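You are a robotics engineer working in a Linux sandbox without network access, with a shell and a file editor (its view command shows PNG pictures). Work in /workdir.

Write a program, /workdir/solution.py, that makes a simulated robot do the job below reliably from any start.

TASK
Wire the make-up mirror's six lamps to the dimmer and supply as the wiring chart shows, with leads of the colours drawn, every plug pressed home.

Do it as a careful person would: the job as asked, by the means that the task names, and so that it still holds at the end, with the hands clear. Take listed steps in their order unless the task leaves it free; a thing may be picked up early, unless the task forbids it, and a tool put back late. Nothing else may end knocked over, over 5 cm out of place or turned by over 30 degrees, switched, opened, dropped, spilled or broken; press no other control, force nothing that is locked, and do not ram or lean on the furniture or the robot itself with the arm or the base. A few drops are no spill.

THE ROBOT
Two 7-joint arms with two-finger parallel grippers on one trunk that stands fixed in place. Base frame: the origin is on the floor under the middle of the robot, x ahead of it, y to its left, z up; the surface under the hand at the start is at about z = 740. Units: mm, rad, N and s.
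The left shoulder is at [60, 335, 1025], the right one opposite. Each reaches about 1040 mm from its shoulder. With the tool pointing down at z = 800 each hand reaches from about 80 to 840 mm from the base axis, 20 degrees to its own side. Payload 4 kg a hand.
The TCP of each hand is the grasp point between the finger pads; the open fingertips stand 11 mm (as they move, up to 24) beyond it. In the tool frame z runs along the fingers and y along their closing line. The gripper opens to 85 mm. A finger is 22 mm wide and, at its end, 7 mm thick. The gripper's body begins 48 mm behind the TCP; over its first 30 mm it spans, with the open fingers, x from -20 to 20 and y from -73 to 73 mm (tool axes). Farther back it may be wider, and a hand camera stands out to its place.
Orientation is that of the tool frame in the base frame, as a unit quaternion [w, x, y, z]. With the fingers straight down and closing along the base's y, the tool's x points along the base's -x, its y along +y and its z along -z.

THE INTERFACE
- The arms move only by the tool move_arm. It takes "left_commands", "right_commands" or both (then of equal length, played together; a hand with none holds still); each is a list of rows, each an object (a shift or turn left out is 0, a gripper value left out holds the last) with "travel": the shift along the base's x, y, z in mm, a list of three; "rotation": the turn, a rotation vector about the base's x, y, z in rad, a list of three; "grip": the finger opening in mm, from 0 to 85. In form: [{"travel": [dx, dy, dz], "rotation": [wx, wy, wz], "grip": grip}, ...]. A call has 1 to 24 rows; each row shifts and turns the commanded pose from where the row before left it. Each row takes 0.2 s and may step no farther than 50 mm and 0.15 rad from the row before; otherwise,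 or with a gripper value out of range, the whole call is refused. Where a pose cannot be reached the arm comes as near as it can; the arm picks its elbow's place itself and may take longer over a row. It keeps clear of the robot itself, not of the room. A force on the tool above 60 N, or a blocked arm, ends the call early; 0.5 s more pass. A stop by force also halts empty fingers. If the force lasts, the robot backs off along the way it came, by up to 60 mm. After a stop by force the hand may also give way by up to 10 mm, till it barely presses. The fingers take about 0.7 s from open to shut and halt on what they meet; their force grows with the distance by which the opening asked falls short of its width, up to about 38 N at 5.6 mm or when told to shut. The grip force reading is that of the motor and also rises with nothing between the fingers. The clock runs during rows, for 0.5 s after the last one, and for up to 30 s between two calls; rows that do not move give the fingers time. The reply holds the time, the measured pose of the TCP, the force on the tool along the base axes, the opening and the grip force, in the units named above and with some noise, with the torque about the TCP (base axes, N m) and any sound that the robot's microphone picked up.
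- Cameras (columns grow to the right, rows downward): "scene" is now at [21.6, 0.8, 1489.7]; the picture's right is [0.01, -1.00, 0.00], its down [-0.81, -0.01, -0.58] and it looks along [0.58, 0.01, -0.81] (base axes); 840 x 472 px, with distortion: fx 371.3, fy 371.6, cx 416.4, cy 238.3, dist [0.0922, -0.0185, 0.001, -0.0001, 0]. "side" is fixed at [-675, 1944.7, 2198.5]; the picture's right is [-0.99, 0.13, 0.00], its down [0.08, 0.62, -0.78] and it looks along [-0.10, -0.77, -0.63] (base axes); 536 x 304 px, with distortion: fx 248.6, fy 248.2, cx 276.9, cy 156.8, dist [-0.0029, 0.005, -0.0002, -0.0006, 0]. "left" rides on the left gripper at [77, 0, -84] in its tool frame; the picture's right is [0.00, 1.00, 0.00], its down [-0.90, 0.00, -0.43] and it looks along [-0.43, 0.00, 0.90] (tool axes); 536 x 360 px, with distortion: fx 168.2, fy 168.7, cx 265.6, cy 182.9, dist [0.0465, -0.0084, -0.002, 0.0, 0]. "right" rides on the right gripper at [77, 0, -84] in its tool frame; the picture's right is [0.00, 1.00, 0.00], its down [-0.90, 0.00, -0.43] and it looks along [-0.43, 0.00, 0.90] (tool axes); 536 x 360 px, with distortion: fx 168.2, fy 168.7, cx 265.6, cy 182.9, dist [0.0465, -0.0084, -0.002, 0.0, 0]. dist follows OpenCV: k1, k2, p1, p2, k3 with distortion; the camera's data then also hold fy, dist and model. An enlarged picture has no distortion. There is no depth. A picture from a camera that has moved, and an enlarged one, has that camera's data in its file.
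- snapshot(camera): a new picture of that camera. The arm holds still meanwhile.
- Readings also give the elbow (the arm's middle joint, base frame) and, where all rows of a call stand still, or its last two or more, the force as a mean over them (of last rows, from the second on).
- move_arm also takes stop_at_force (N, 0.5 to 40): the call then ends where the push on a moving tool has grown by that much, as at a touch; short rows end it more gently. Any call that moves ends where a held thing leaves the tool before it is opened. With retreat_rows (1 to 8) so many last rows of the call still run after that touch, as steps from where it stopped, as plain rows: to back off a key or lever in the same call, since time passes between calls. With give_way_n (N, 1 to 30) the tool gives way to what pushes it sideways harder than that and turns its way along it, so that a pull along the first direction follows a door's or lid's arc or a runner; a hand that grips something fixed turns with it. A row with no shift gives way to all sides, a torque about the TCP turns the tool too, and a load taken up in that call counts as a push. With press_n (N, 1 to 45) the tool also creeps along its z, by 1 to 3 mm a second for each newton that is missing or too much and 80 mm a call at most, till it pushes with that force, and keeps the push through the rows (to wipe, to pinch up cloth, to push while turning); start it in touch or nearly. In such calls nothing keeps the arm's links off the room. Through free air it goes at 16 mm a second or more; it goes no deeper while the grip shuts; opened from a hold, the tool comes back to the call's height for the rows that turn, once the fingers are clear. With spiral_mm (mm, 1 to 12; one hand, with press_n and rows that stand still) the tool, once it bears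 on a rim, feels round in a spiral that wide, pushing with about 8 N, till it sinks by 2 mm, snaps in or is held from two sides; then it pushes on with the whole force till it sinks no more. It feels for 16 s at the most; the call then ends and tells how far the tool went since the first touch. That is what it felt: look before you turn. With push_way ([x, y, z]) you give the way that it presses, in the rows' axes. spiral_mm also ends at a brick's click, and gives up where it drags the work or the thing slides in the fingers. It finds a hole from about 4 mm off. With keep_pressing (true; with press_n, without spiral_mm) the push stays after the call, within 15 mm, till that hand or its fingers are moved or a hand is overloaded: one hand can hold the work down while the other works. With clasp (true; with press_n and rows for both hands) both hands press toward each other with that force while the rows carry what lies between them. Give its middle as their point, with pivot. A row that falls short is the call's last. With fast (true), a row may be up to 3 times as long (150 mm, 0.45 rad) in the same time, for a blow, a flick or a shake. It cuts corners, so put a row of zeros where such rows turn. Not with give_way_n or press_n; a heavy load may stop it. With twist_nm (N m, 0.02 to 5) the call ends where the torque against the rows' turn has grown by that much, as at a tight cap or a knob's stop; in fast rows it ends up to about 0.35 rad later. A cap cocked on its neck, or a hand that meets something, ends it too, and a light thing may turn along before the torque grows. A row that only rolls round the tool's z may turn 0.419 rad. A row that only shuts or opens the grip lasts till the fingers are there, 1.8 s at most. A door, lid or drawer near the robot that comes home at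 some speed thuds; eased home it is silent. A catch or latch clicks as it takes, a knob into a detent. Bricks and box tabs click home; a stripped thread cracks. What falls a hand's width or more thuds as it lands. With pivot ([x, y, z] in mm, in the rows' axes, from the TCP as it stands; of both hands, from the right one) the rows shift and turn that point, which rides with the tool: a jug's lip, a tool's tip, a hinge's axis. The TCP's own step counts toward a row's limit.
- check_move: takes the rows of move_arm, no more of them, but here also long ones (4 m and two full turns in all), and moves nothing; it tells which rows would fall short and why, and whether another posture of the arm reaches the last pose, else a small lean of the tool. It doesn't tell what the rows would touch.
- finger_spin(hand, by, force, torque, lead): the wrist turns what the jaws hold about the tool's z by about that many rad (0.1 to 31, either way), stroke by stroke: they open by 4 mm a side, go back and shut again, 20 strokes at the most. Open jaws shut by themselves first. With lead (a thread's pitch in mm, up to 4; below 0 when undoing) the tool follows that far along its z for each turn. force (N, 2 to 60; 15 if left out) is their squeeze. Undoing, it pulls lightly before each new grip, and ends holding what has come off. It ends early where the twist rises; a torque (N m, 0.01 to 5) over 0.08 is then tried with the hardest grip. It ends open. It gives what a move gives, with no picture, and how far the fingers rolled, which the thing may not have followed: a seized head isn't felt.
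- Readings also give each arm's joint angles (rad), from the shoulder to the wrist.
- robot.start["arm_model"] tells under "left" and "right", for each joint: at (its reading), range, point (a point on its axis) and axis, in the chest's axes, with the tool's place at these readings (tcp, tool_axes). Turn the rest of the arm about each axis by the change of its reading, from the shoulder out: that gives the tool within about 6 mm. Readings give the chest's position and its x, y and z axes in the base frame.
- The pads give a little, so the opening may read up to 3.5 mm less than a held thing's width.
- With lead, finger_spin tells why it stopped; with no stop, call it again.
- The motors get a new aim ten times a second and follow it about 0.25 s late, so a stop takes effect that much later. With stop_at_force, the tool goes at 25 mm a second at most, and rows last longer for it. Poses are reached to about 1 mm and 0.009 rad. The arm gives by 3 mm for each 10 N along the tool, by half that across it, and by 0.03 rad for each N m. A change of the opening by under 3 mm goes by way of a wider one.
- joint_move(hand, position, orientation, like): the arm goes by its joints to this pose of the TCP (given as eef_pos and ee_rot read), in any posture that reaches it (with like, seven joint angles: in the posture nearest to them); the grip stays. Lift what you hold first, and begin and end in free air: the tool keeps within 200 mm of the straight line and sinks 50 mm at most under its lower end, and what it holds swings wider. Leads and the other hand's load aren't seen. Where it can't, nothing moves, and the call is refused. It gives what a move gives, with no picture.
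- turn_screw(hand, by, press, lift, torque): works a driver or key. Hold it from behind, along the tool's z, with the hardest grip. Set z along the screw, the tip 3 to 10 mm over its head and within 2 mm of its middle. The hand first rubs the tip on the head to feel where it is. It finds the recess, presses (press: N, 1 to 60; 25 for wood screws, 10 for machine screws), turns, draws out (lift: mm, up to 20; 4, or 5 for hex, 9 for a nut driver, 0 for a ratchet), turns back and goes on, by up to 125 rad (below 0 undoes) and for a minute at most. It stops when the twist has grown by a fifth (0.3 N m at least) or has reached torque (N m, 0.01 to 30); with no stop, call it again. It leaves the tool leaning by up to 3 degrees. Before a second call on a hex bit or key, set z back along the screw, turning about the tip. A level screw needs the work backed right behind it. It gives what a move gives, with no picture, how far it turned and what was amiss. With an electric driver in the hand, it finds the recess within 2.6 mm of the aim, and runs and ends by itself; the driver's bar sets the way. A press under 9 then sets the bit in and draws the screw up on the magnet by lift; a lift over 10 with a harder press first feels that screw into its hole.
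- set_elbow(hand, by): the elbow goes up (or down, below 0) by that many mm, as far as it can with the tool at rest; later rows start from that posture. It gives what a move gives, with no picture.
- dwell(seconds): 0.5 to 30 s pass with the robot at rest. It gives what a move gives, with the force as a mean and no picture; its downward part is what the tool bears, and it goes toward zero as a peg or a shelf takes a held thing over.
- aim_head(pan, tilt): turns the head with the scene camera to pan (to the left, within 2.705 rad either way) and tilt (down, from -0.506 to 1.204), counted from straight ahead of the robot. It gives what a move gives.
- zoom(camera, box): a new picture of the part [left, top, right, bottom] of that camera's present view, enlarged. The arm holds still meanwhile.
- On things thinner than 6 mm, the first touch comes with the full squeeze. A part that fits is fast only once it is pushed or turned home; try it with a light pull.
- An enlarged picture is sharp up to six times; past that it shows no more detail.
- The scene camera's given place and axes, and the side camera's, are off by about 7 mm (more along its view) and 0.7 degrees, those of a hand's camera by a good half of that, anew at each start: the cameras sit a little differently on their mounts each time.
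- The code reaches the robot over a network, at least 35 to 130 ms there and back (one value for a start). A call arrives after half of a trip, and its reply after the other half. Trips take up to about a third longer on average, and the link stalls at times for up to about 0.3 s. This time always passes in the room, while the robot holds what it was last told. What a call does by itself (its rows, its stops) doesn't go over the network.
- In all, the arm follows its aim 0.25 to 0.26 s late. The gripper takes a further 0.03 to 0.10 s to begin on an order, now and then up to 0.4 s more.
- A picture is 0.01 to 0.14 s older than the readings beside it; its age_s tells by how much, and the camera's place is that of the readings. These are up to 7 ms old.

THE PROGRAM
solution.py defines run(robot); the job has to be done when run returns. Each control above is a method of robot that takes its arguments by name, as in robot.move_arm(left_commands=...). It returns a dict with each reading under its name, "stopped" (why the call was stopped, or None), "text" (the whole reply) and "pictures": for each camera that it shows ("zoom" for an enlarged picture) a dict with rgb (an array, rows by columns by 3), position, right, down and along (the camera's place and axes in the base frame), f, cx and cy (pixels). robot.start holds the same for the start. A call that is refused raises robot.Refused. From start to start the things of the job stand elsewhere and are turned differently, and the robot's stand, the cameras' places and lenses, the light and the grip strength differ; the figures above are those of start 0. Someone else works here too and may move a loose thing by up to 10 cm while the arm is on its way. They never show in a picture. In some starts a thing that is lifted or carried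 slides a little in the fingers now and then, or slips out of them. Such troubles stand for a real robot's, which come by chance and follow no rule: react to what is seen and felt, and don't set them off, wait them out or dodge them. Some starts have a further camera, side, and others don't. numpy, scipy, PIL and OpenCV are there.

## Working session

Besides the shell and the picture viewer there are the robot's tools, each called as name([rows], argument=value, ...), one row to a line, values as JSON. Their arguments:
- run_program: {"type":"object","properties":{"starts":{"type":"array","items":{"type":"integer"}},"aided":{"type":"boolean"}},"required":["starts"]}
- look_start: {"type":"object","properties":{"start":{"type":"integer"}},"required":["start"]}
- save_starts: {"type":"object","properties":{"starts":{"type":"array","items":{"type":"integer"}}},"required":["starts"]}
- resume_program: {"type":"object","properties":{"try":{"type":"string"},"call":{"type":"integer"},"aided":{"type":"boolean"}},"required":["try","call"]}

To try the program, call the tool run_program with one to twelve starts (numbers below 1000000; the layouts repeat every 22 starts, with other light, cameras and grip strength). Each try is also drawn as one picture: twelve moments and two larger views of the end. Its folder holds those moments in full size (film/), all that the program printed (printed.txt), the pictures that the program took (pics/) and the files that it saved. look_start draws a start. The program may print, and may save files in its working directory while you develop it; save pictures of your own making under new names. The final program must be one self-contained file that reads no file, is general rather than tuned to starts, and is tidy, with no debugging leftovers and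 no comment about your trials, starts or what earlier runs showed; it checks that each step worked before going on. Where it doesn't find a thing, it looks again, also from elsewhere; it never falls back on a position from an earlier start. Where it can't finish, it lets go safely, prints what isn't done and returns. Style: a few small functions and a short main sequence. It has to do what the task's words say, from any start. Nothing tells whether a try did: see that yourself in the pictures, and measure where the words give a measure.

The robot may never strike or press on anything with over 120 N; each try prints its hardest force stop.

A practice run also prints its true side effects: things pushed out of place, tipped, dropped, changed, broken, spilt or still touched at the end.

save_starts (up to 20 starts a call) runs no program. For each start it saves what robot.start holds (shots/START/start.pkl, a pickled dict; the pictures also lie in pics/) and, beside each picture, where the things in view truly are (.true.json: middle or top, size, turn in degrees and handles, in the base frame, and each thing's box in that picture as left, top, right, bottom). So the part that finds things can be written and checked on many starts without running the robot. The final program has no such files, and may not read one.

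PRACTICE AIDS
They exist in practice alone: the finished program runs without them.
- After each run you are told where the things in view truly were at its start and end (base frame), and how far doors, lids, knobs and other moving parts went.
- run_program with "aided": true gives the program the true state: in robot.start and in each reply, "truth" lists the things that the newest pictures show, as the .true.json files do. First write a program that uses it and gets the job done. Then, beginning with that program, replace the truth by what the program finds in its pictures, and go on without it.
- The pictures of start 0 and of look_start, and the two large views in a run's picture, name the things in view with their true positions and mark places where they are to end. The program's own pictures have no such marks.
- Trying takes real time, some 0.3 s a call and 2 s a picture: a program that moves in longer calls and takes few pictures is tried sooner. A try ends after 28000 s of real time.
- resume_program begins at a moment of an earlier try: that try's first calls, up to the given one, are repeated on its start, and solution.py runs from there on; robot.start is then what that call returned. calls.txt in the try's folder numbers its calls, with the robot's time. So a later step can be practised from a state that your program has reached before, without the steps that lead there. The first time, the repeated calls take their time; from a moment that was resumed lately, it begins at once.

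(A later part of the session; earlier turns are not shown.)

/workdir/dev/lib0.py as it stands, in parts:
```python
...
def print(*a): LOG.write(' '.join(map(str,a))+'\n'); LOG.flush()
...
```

run_program(starts=[3000,3001,3002,3003,3004,3005,3006,3007,3008,3009,3010])

```text
start 3000: the program ran to its end; ended at 873 s after 462 calls; force stops 0; side effects: none; picture: runs/064_start3000/film.png
truly, at the start (base frame, mm): red link lead middle [745.0, 498.0, 743.0]; red barrel plug middle [742.0, 422.0, 745.0], turned 9.0 degrees; red barrel plug middle [785.0, 433.0, 745.0], turned -157.0 degrees; blue link lead middle [652.0, 490.0, 742.0]; blue barrel plug middle [648.0, 395.0, 745.0], turned 11.0 degrees; blue barrel plug middle [691.0, 403.0, 745.0], turned -170.0 degrees; white link lead middle [449.0, 399.0, 743.0]; white barrel plug middle [432.0, 330.0, 745.0], turned 0.0 degrees; white barrel plug middle [476.0, 333.0, 745.0], turned -170.0 degrees; white link lead middle [437.0, -192.0, 743.0]; white barrel plug middle [438.0, -121.0, 745.0], turned -15.0 degrees; white barrel plug middle [480.0, -135.0, 745.0], turned 156.0 degrees; white link lead middle [573.0, -282.0, 743.0]; white barrel plug middle [576.0, -211.0, 745.0], turned -16.0 degrees; white barrel plug middle [617.0, -226.0, 745.0], turned 154.0 degrees; white link lead middle [671.0, -242.0, 743.0]
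truly, at the end (base frame, mm): red link lead middle [689.0, 326.0, 855.0]; red barrel plug middle [708.0, 325.0, 786.0], turned 164.0 degrees; red barrel plug middle [648.0, 325.0, 786.0], turned -145.0 degrees; blue link lead middle [645.0, -114.0, 843.0]; blue barrel plug middle [748.0, -95.0, 786.0], turned -93.0 degrees; blue barrel plug middle [548.0, -94.0, 786.0], turned 74.0 degrees; white link lead middle [764.0, 14.0, 849.0]; white barrel plug middle [748.0, 31.0, 786.0], turned 164.0 degrees; white barrel plug middle [748.0, -15.0, 786.0], turned -153.0 degrees; white link lead middle [762.0, 124.0, 850.0]; white barrel plug middle [748.0, 110.0, 786.0], turned 166.0 degrees; white barrel plug middle [748.0, 155.0, 786.0], turned 146.0 degrees; white link lead middle [562.0, 122.0, 847.0]; white barrel plug middle [547.0, 110.0, 786.0], turned -164.0 degrees; white barrel plug middle [548.0, 155.0, 786.0], turned 151.0 degrees; white link lead middle [556.0, 1.0, 851.0]
All seven leads are plugged in.

start 3001: the program ran to its end; ended at 863 s after 459 calls; force stops 0; side effects: none; picture: runs/064_start3001/film.png
truly, at the start (base frame, mm): red link lead middle [802.0, 279.0, 743.0]; red barrel plug middle [758.0, 217.0, 745.0], turned -24.0 degrees; red barrel plug middle [800.0, 203.0, 745.0], turned 170.0 degrees; blue link lead middle [668.0, 316.0, 742.0]; blue barrel plug middle [627.0, 229.0, 745.0], turned -12.0 degrees; blue barrel plug middle [670.0, 220.0, 745.0], turned 167.0 degrees; white link lead middle [432.0, 252.0, 743.0]; white barrel plug middle [429.0, 181.0, 745.0], turned 11.0 degrees; white barrel plug middle [471.0, 193.0, 745.0], turned -159.0 degrees; white link lead middle [458.0, -422.0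, 743.0]; white barrel plug middle [443.0, -352.0, 745.0], turned -2.0 degrees; white barrel plug middle [487.0, -357.0, 745.0], turned 169.0 degrees; white link lead middle [598.0, -435.0, 743.0]; white barrel plug middle [580.0, -366.0, 745.0], turned 1.0 degrees; white barrel plug middle [623.0, -369.0, 745.0], turned 172.0 degrees; white link lead middle [661.0, -476.0, 743.0]
truly, at the end (base frame, mm): red link lead middle [689.0, 129.0, 855.0]; red barrel plug middle [708.0, 125.0, 786.0], turned 162.0 degrees; red barrel plug middle [648.0, 126.0, 786.0], turned -131.0 degrees; blue link lead middle [655.0, -265.0, 827.0]; blue barrel plug middle [548.0, -295.0, 786.0], turned 114.0 degrees; blue barrel plug middle [748.0, -296.0, 786.0], turned -125.0 degrees; white link lead middle [766.0, -64.0, 849.0]; white barrel plug middle [748.0, -45.0, 786.0], turned 164.0 degrees; white barrel plug middle [748.0, -90.0, 786.0], turned 169.0 degrees; white link lead middle [763.0, -199.0, 850.0]; white barrel plug middle [748.0, -215.0, 786.0], turned -164.0 degrees; white barrel plug middle [748.0, -170.0, 786.0], turned 154.0 degrees; white link lead middle [559.0, -77.0, 849.0]; white barrel plug middle [548.0, -90.0, 786.0], turned -168.0 degrees; white barrel plug middle [548.0, -45.0, 786.0], turned 136.0 degrees; white link lead middle [559.0, -201.0, 847.0]
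All seven leads are plugged in.

start 3002: the program ran to its end; ended at 920 s after 494 calls; force stops 0; side effects: none; picture: runs/064_start3002/film.png
truly, at the start (base frame, mm): red link lead middle [691.0, 515.0, 743.0]; red barrel plug middle [676.0, 441.0, 745.0], turned 0.0 degrees; red barrel plug middle [720.0, 445.0, 745.0], turned -166.0 degrees; blue link lead middle [562.0, 544.0, 742.0]; blue barrel plug middle [568.0, 448.0, 745.0], turned 17.0 degrees; blue barrel plug middle [610.0, 461.0, 745.0], turned -162.0 degrees; white link lead middle [517.0, 472.0, 743.0]; white barrel plug middle [467.0, 420.0, 745.0], turned -30.0 degrees; white barrel plug middle [507.0, 401.0, 745.0], turned 160.0 degrees; white link lead middle [350.0, -209.0, 743.0]; white barrel plug middle [351.0, -137.0, 745.0], turned -14.0 degrees; white barrel plug middle [393.0, -151.0, 745.0], turned 156.0 degrees; white link lead middle [478.0, -233.0, 743.0]; white barrel plug middle [464.0, -163.0, 745.0], turned -3.0 degrees; white barrel plug middle [508.0, -168.0, 745.0], turned 168.0 degrees; white link lead middle [585.0, -238.0, 743.0]
truly, at the end (base frame, mm): red link lead middle [639.0, 326.0, 855.0]; red barrel plug middle [658.0, 325.0, 786.0], turned 164.0 degrees; red barrel plug middle [598.0, 325.0, 786.0], turned -139.0 degrees; blue link lead middle [605.0, -66.0, 833.0]; blue barrel plug middle [498.0, -95.0, 786.0], turned 112.0 degrees; blue barrel plug middle [698.0, -95.0, 786.0], turned -134.0 degrees; white link lead middle [716.0, 139.0, 849.0]; white barrel plug middle [698.0, 155.0, 786.0], turned 165.0 degrees; white barrel plug middle [699.0, 111.0, 786.0], turned -178.0 degrees; white link lead middle [711.0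, 2.0, 851.0]; white barrel plug middle [698.0, -15.0, 786.0], turned -162.0 degrees; white barrel plug middle [698.0, 30.0, 786.0], turned 148.0 degrees; white link lead middle [511.0, 126.0, 850.0]; white barrel plug middle [498.0, 110.0, 786.0], turned -164.0 degrees; white barrel plug middle [498.0, 155.0, 786.0], turned 148.0 degrees; white link lead middle [484.0, 8.0, 851.0]
Setback from 2 OUT to 3 IN: stopped in row 11 (right hand): the held thing left the tool; the commanded pose is now the measured one
All seven leads are plugged in.

start 3003: the program ran to its end; ended at 939 s after 495 calls; force stops 0; side effects: none; picture: runs/064_start3003/film.png
truly, at the start (base frame, mm): red link lead middle [793.0, 363.0, 743.0]; red barrel plug middle [801.0, 287.0, 745.0], turned 17.0 degrees; red barrel plug middle [841.0, 304.0, 745.0], turned -150.0 degrees; blue link lead middle [568.0, 471.0, 742.0]; blue barrel plug middle [589.0, 378.0, 745.0], turned 26.0 degrees; blue barrel plug middle [628.0, 397.0, 745.0], turned -155.0 degrees; white link lead middle [500.0, 442.0, 743.0]; white barrel plug middle [471.0, 377.0, 745.0], turned -11.0 degrees; white barrel plug middle [514.0, 372.0, 745.0], turned 179.0 degrees; white link lead middle [334.0, -211.0, 743.0]; white barrel plug middle [331.0, -140.0, 745.0], turned -11.0 degrees; white barrel plug middle [374.0, -152.0, 745.0], turned 159.0 degrees; white link lead middle [543.0, -318.0, 743.0]; white barrel plug middle [514.0, -253.0, 745.0], turned 10.0 degrees; white barrel plug middle [558.0, -248.0, 745.0], turned -179.0 degrees; white link lead middle [636.0, -325.0, 743.0]
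truly, at the end (base frame, mm): red link lead middle [641.0, 270.0, 854.0]; red barrel plug middle [658.0, 275.0, 786.0], turned 154.0 degrees; red barrel plug middle [598.0, 275.0, 786.0], turned -140.0 degrees; blue link lead middle [607.0, -115.0, 831.0]; blue barrel plug middle [498.0, -145.0, 786.0], turned 108.0 degrees; blue barrel plug middle [698.0, -145.0, 786.0], turned -131.0 degrees; white link lead middle [713.0, 87.0, 850.0]; white barrel plug middle [698.0, 105.0, 786.0], turned 165.0 degrees; white barrel plug middle [698.0, 60.0, 786.0], turned 166.0 degrees; white link lead middle [711.0, -48.0, 851.0]; white barrel plug middle [698.0, -65.0, 786.0], turned -164.0 degrees; white barrel plug middle [698.0, -20.0, 786.0], turned 150.0 degrees; white link lead middle [487.0, 82.0, 852.0]; white barrel plug middle [498.0, 105.0, 786.0], turned 70.0 degrees; white barrel plug middle [498.0, 60.0, 786.0], turned -73.0 degrees; white link lead middle [508.0, -52.0, 848.0]
Setback from 1 OUT to 2 IN: stopped in row 8 (right hand): the held thing left the tool; the commanded pose is now the measured one
All seven leads are plugged in.

start 3004: the program ran to its end; ended at 874 s after 466 calls; force stops 0; side effects: none; picture: runs/064_start3004/film.png
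truly, at the start (base frame, mm): red link lead middle [762.0, 440.0, 743.0]; red barrel plug middle [737.0, 368.0, 745.0], turned -8.0 degrees; red barrel plug middle [781.0, 366.0, 745.0], turned -175.0 degrees; blue link lead middle [668.0, 447.0, 742.0]; blue barrel plug middle [626.0, 361.0, 745.0], turned -12.0 degrees; blue barrel plug middle [669.0, 352.0, 745.0], turned 167.0 degrees; white link lead middle [547.0, 422.0, 743.0]; white barrel plug middle [531.0, 352.0, 745.0], turned 1.0 degrees; white barrel plug middle [575.0, 356.0, 745.0], turned -169.0 degrees; white link lead middle [440.0, -169.0, 743.0]; white barrel plug middle [395.0, -113.0, 745.0], turned 26.0 degrees; white barrel plug middle [436.0, -97.0, 745.0], turned -164.0 degrees; white link lead middle [637.0, -302.0, 743.0]; white barrel plug middle [589.0, -249.0, 745.0], turned 29.0 degrees; white barrel plug middle [629.0, -231.0, 745.0], turned -161.0 degrees; white link lead middle [711.0, -290.0, 743.0]
truly, at the end (base frame, mm): red link lead middle [688.0, 278.0, 855.0]; red barrel plug middle [708.0, 275.0, 786.0], turned 162.0 degrees; red barrel plug middle [648.0, 275.0, 786.0], turned -135.0 degrees; blue link lead middle [655.0, -115.0, 826.0]; blue barrel plug middle [549.0, -145.0, 786.0], turned 105.0 degrees; blue barrel plug middle [748.0, -145.0, 786.0], turned -128.0 degrees; white link lead middle [767.0, 89.0, 848.0]; white barrel plug middle [748.0, 105.0, 786.0], turned 165.0 degrees; white barrel plug middle [748.0, 60.0, 786.0], turned -166.0 degrees; white link lead middle [761.0, -48.0, 851.0]; white barrel plug middle [748.0, -65.0, 786.0], turned -165.0 degrees; white barrel plug middle [748.0, -20.0, 786.0], turned 153.0 degrees; white link lead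 middle [561.0, 76.0, 849.0]; white barrel plug middle [548.0, 60.0, 786.0], turned -166.0 degrees; white barrel plug middle [548.0, 105.0, 786.0], turned 152.0 degrees; white link lead middle [558.0, -53.0, 849.0]
All seven leads are plugged in.

start 3005: the program ran to its end; ended at 829 s after 454 calls; force stops 0; side effects: none; picture: runs/064_start3005/film.png
truly, at the start (base frame, mm): red link lead middle [663.0, 414.0, 743.0]; red barrel plug middle [676.0, 339.0, 745.0], turned 20.0 degrees; red barrel plug middle [715.0, 358.0, 745.0], turned -146.0 degrees; blue link lead middle [595.0, 419.0, 742.0]; blue barrel plug middle [553.0, 333.0, 745.0], turned -12.0 degrees; blue barrel plug middle [596.0, 324.0, 745.0], turned 167.0 degrees; white link lead middle [362.0, 280.0, 743.0]; white barrel plug middle [349.0, 210.0, 745.0], turned 3.0 degrees; white barrel plug middle [393.0, 216.0, 745.0], turned -166.0 degrees; white link lead middle [482.0, -400.0, 744.0]; white barrel plug middle [460.0, -331.0, 745.0], turned -180.0 degrees; white barrel plug middle [505.0, -332.0, 746.0], turned 155.0 degrees; white link lead middle [516.0, -342.0, 743.0]; white barrel plug middle [504.0, -272.0, 745.0], turned 170.0 degrees; white barrel plug middle [548.0, -278.0, 745.0], turned -6.0 degrees; white link lead middle [662.0, -376.0, 743.0]
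truly, at the end (base frame, mm): red link lead middle [640.0, 223.0, 855.0]; red barrel plug middle [658.0, 225.0, 786.0], turned 158.0 degrees; red barrel plug middle [598.0, 225.0, 786.0], turned -134.0 degrees; blue link lead middle [603.0, -167.0, 825.0]; blue barrel plug middle [498.0, -195.0, 786.0], turned 100.0 degrees; blue barrel plug middle [698.0, -195.0, 786.0], turned -110.0 degrees; white link lead middle [712.0, -87.0, 850.0]; white barrel plug middle [698.0, -70.0, 786.0], turned 163.0 degrees; white barrel plug middle [698.0, -115.0, 786.0], turned -154.0 degrees; white link lead middle [712.0, 25.0, 849.0]; white barrel plug middle [698.0, 10.0, 786.0], turned 170.0 degrees; white barrel plug middle [698.0, 56.0, 786.0], turned 137.0 degrees; white link lead middle [512.0, 24.0, 849.0]; white barrel plug middle [498.0, 10.0, 786.0], turned -164.0 degrees; white barrel plug middle [498.0, 55.0, 786.0], turned 147.0 degrees; white link lead middle [510.0, -103.0, 848.0]
All seven leads are plugged in.

start 3006: the program ran to its end; ended at 830 s after 450 calls; force stops 0; side effects: none; picture: runs/064_start3006/film.png
truly, at the start (base frame, mm): red link lead middle [784.0, 308.0, 743.0]; red barrel plug middle [746.0, 242.0, 745.0], turned -19.0 degrees; red barrel plug middle [789.0, 232.0, 745.0], turned 175.0 degrees; blue link lead middle [585.0, 341.0, 742.0]; blue barrel plug middle [561.0, 248.0, 745.0], turned -1.0 degrees; blue barrel plug middle [605.0, 247.0, 745.0], turned 178.0 degrees; white link lead middle [411.0, 290.0, 743.0]; white barrel plug middle [401.0, 220.0, 745.0], turned 5.0 degrees; white barrel plug middle [445.0, 227.0, 745.0], turned -165.0 degrees; white link lead middle [418.0, -397.0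, 743.0]; white barrel plug middle [369.0, -345.0, 745.0], turned 30.0 degrees; white barrel plug middle [409.0, -326.0, 745.0], turned -160.0 degrees; white link lead middle [476.0, -426.0, 743.0]; white barrel plug middle [475.0, -354.0, 745.0], turned -13.0 degrees; white barrel plug middle [517.0, -367.0, 745.0], turned 157.0 degrees; white link lead middle [634.0, -391.0, 743.0]
truly, at the end (base frame, mm): red link lead middle [617.0, 199.0, 845.0]; red barrel plug middle [598.0, 175.0, 786.0], turned -76.0 degrees; red barrel plug middle [658.0, 175.0, 786.0], turned 76.0 degrees; blue link lead middle [606.0, -216.0, 829.0]; blue barrel plug middle [498.0, -245.0, 786.0], turned 103.0 degrees; blue barrel plug middle [698.0, -245.0, 786.0], turned -123.0 degrees; white link lead middle [715.0, -12.0, 849.0]; white barrel plug middle [698.0, 6.0, 786.0], turned 164.0 degrees; white barrel plug middle [698.0, -40.0, 786.0], turned 180.0 degrees; white link lead middle [710.0, -148.0, 851.0]; white barrel plug middle [698.0, -165.0, 786.0], turned -163.0 degrees; white barrel plug middle [698.0, -120.0, 786.0], turned 149.0 degrees; white link lead middle [510.0, -23.0, 850.0]; white barrel plug middle [498.0, -40.0, 786.0], turned -161.0 degrees; white barrel plug middle [498.0, 5.0, 786.0], turned 150.0 degrees; white link lead middle [506.0, -152.0, 850.0]
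All seven leads are plugged in.

start 3007: the program ran to its end; ended at 844 s after 454 calls; force stops 0; side effects: none; picture: runs/064_start3007/film.png
truly, at the start (base frame, mm): red link lead middle [736.0, 485.0, 743.0]; red barrel plug middle [738.0, 409.0, 745.0], turned 12.0 degrees; red barrel plug middle [780.0, 422.0, 745.0], turned -154.0 degrees; blue link lead middle [645.0, 485.0, 742.0]; blue barrel plug middle [574.0, 421.0, 745.0], turned -34.0 degrees; blue barrel plug middle [610.0, 396.0, 745.0], turned 145.0 degrees; white link lead middle [383.0, 374.0, 743.0]; white barrel plug middle [381.0, 302.0, 745.0], turned 12.0 degrees; white barrel plug middle [423.0, 315.0, 745.0], turned -158.0 degrees; white link lead middle [374.0, -237.0, 743.0]; white barrel plug middle [389.0, -167.0, 745.0], turned -26.0 degrees; white barrel plug middle [427.0, -189.0, 745.0], turned 145.0 degrees; white link lead middle [572.0, -244.0, 743.0]; white barrel plug middle [538.0, -181.0, 745.0], turned 15.0 degrees; white barrel plug middle [581.0, -173.0, 745.0], turned -174.0 degrees; white link lead middle [677.0, -291.0, 743.0]
truly, at the end (base frame, mm): red link lead middle [616.0, 350.0, 843.0]; red barrel plug middle [598.0, 325.0, 786.0], turned -71.0 degrees; red barrel plug middle [658.0, 325.0, 786.0], turned 75.0 degrees; blue link lead middle [603.0, -67.0, 824.0]; blue barrel plug middle [498.0, -95.0, 786.0], turned 99.0 degrees; blue barrel plug middle [698.0, -95.0, 786.0], turned -118.0 degrees; white link lead middle [712.0, 14.0, 850.0]; white barrel plug middle [698.0, 30.0, 786.0], turned 165.0 degrees; white barrel plug middle [698.0, -15.0, 786.0], turned -151.0 degrees; white link lead middle [711.0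, 126.0, 850.0]; white barrel plug middle [698.0, 111.0, 786.0], turned 166.0 degrees; white barrel plug middle [698.0, 155.0, 786.0], turned 148.0 degrees; white link lead middle [511.0, 128.0, 850.0]; white barrel plug middle [498.0, 110.0, 786.0], turned -165.0 degrees; white barrel plug middle [498.0, 156.0, 786.0], turned 161.0 degrees; white link lead middle [508.0, -3.0, 849.0]
All seven leads are plugged in.

start 3008: the program ran to its end; ended at 864 s after 452 calls; force stops 0; side effects: none; picture: runs/064_start3008/film.png
truly, at the start (base frame, mm): red link lead middle [672.0, 440.0, 745.0]; red barrel plug middle [695.0, 365.0, 745.0], turned -149.0 degrees; red barrel plug middle [727.0, 390.0, 745.0], turned -149.0 degrees; blue link lead middle [621.0, 484.0, 743.0]; blue barrel plug middle [590.0, 391.0, 745.0], turned 172.0 degrees; blue barrel plug middle [631.0, 393.0, 746.0], turned -99.0 degrees; white link lead middle [496.0, 428.0, 743.0]; white barrel plug middle [449.0, 374.0, 745.0], turned -27.0 degrees; white barrel plug middle [490.0, 357.0, 745.0], turned 163.0 degrees; white link lead middle [448.0, -306.0, 743.0]; white barrel plug middle [441.0, -235.0, 745.0], turned -8.0 degrees; white barrel plug middle [484.0, -244.0, 745.0], turned 163.0 degrees; white link lead middle [561.0, -328.0, 743.0]; white barrel plug middle [528.0, -265.0, 745.0], turned 15.0 degrees; white barrel plug middle [571.0, -258.0, 745.0], turned -175.0 degrees; white link lead middle [640.0, -291.0, 743.0]
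truly, at the end (base frame, mm): red link lead middle [616.0, 300.0, 843.0]; red barrel plug middle [598.0, 275.0, 786.0], turned -74.0 degrees; red barrel plug middle [658.0, 275.0, 786.0], turned 74.0 degrees; blue link lead middle [605.0, -116.0, 827.0]; blue barrel plug middle [498.0, -145.0, 786.0], turned 103.0 degrees; blue barrel plug middle [698.0, -145.0, 786.0], turned -127.0 degrees; white link lead middle [711.0, -38.0, 851.0]; white barrel plug middle [698.0, -19.0, 786.0], turned 165.0 degrees; white barrel plug middle [698.0, -65.0, 786.0], turned -162.0 degrees; white link lead middle [712.0, 74.0, 849.0]; white barrel plug middle [698.0, 60.0, 786.0], turned 165.0 degrees; white barrel plug middle [698.0, 105.0, 786.0], turned 152.0 degrees; white link lead middle [512.0, 77.0, 849.0]; white barrel plug middle [498.0, 60.0, 786.0], turned -165.0 degrees; white barrel plug middle [498.0, 105.0, 786.0], turned 152.0 degrees; white link lead middle [510.0, -49.0, 850.0]
All seven leads are plugged in.

start 3009: the program ran to its end; ended at 866 s after 458 calls; force stops 0; side effects: none; picture: runs/064_start3009/film.png
truly, at the start (base frame, mm): red link lead middle [771.0, 384.0, 743.0]; red barrel plug middle [719.0, 329.0, 745.0], turned -33.0 degrees; red barrel plug middle [758.0, 309.0, 745.0], turned 162.0 degrees; blue link lead middle [669.0, 393.0, 742.0]; blue barrel plug middle [623.0, 310.0, 745.0], turned -15.0 degrees; blue barrel plug middle [665.0, 298.0, 745.0], turned 164.0 degrees; white link lead middle [526.0, 324.0, 743.0]; white barrel plug middle [470.0, 280.0, 745.0], turned -39.0 degrees; white barrel plug middle [506.0, 255.0, 745.0], turned 151.0 degrees; white link lead middle [485.0, -350.0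, 743.0]; white barrel plug middle [458.0, -284.0, 745.0], turned 9.0 degrees; white barrel plug middle [501.0, -281.0, 745.0], turned 180.0 degrees; white link lead middle [586.0, -391.0, 743.0]; white barrel plug middle [582.0, -319.0, 745.0], turned -10.0 degrees; white barrel plug middle [625.0, -330.0, 745.0], turned 160.0 degrees; white link lead middle [704.0, -338.0, 743.0]
truly, at the end (base frame, mm): red link lead middle [689.0, 227.0, 855.0]; red barrel plug middle [708.0, 225.0, 786.0], turned 161.0 degrees; red barrel plug middle [648.0, 225.0, 786.0], turned -134.0 degrees; blue link lead middle [656.0, -166.0, 828.0]; blue barrel plug middle [548.0, -195.0, 786.0], turned 103.0 degrees; blue barrel plug middle [748.0, -195.0, 786.0], turned -119.0 degrees; white link lead middle [765.0, 38.0, 849.0]; white barrel plug middle [748.0, 55.0, 786.0], turned 165.0 degrees; white barrel plug middle [748.0, 10.0, 786.0], turned 180.0 degrees; white link lead middle [761.0, -98.0, 851.0]; white barrel plug middle [748.0, -115.0, 786.0], turned -165.0 degrees; white barrel plug middle [748.0, -70.0, 786.0], turned 160.0 degrees; white link lead middle [562.0, 25.0, 849.0]; white barrel plug middle [548.0, 10.0, 786.0], turned -165.0 degrees; white barrel plug middle [548.0, 55.0, 786.0], turned 149.0 degrees; white link lead middle [560.0, -101.0, 850.0]
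All seven leads are plugged in.

start 3010: the program ran to its end; ended at 1039 s after 563 calls; force stops 0; side effects: none; picture: runs/064_start3010/film.png
truly, at the start (base frame, mm): red link lead middle [774.0, 376.0, 743.0]; red barrel plug middle [740.0, 307.0, 745.0], turned -15.0 degrees; red barrel plug middle [783.0, 300.0, 745.0], turned 178.0 degrees; blue link lead middle [664.0, 351.0, 742.0]; blue barrel plug middle [650.0, 256.0, 745.0], turned 5.0 degrees; blue barrel plug middle [694.0, 259.0, 745.0], turned -176.0 degrees; white link lead middle [522.0, 348.0, 743.0]; white barrel plug middle [480.0, 290.0, 745.0], turned -22.0 degrees; white barrel plug middle [522.0, 277.0, 745.0], turned 168.0 degrees; white link lead middle [475.0, -400.0, 743.0]; white barrel plug middle [471.0, -328.0, 745.0], turned -11.0 degrees; white barrel plug middle [514.0, -340.0, 745.0], turned 160.0 degrees; white link lead middle [639.0, -431.0, 745.0]; white barrel plug middle [587.0, -379.0, 745.0], turned -151.0 degrees; white barrel plug middle [626.0, -365.0, 746.0], turned -175.0 degrees; white link lead middle [691.0, -432.0, 745.0]
truly, at the end (base frame, mm): red link lead middle [689.0, 175.0, 855.0]; red barrel plug middle [708.0, 175.0, 786.0], turned 162.0 degrees; red barrel plug middle [648.0, 175.0, 786.0], turned -137.0 degrees; blue link lead middle [649.0, -266.0, 840.0]; blue barrel plug middle [748.0, -245.0, 786.0], turned -89.0 degrees; blue barrel plug middle [549.0, -244.0, 786.0], turned 139.0 degrees; white link lead middle [766.0, -14.0, 849.0]; white barrel plug middle [748.0, 5.0, 786.0], turned 166.0 degrees; white barrel plug middle [748.0, -40.0, 786.0], turned 178.0 degrees; white link lead middle [762.0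, -149.0, 851.0]; white barrel plug middle [748.0, -165.0, 786.0], turned -161.0 degrees; white barrel plug middle [748.0, -120.0, 786.0], turned 150.0 degrees; white link lead middle [563.0, -25.0, 849.0]; white barrel plug middle [548.0, -40.0, 786.0], turned -164.0 degrees; white barrel plug middle [548.0, 5.0, 786.0], turned 139.0 degrees; white link lead middle [547.0, 132.0, 849.0]
Setback from dimmer OUT to 1 IN: the free plug can't be got at
Setback from dimmer OUT to 1 IN: the free plug can't be got at
All seven leads are plugged in.
```

```bash
cd /workdir/dev && python3 fin.py 4 "dimmer OUT,1 IN,2 OUT,3 IN" $(cd ../runs; ls -d 064_*) 2>&1 | tail -20; python3 -c "
from PIL import Image; print(Image.open('/workdir/v/a.png').size)"
```

```text
064_start3000 proud max 1.1 dimmer IN
064_start3001 proud max 0.4 1 IN
064_start3002 proud max 1.2 5 OUT
064_start3003 proud max 0.7 dimmer OUT
064_start3004 proud max 1.5 3 OUT
064_start3005 proud max 0.9 2 IN
064_start3006 proud max 0.9 3 OUT
064_start3007 proud max 0.5 3 OUT
064_start3008 proud max 0.4 2 IN
064_start3009 proud max 0.4 3 OUT
064_start3010 proud max 0.5 3 OUT
(1419, 644)
```

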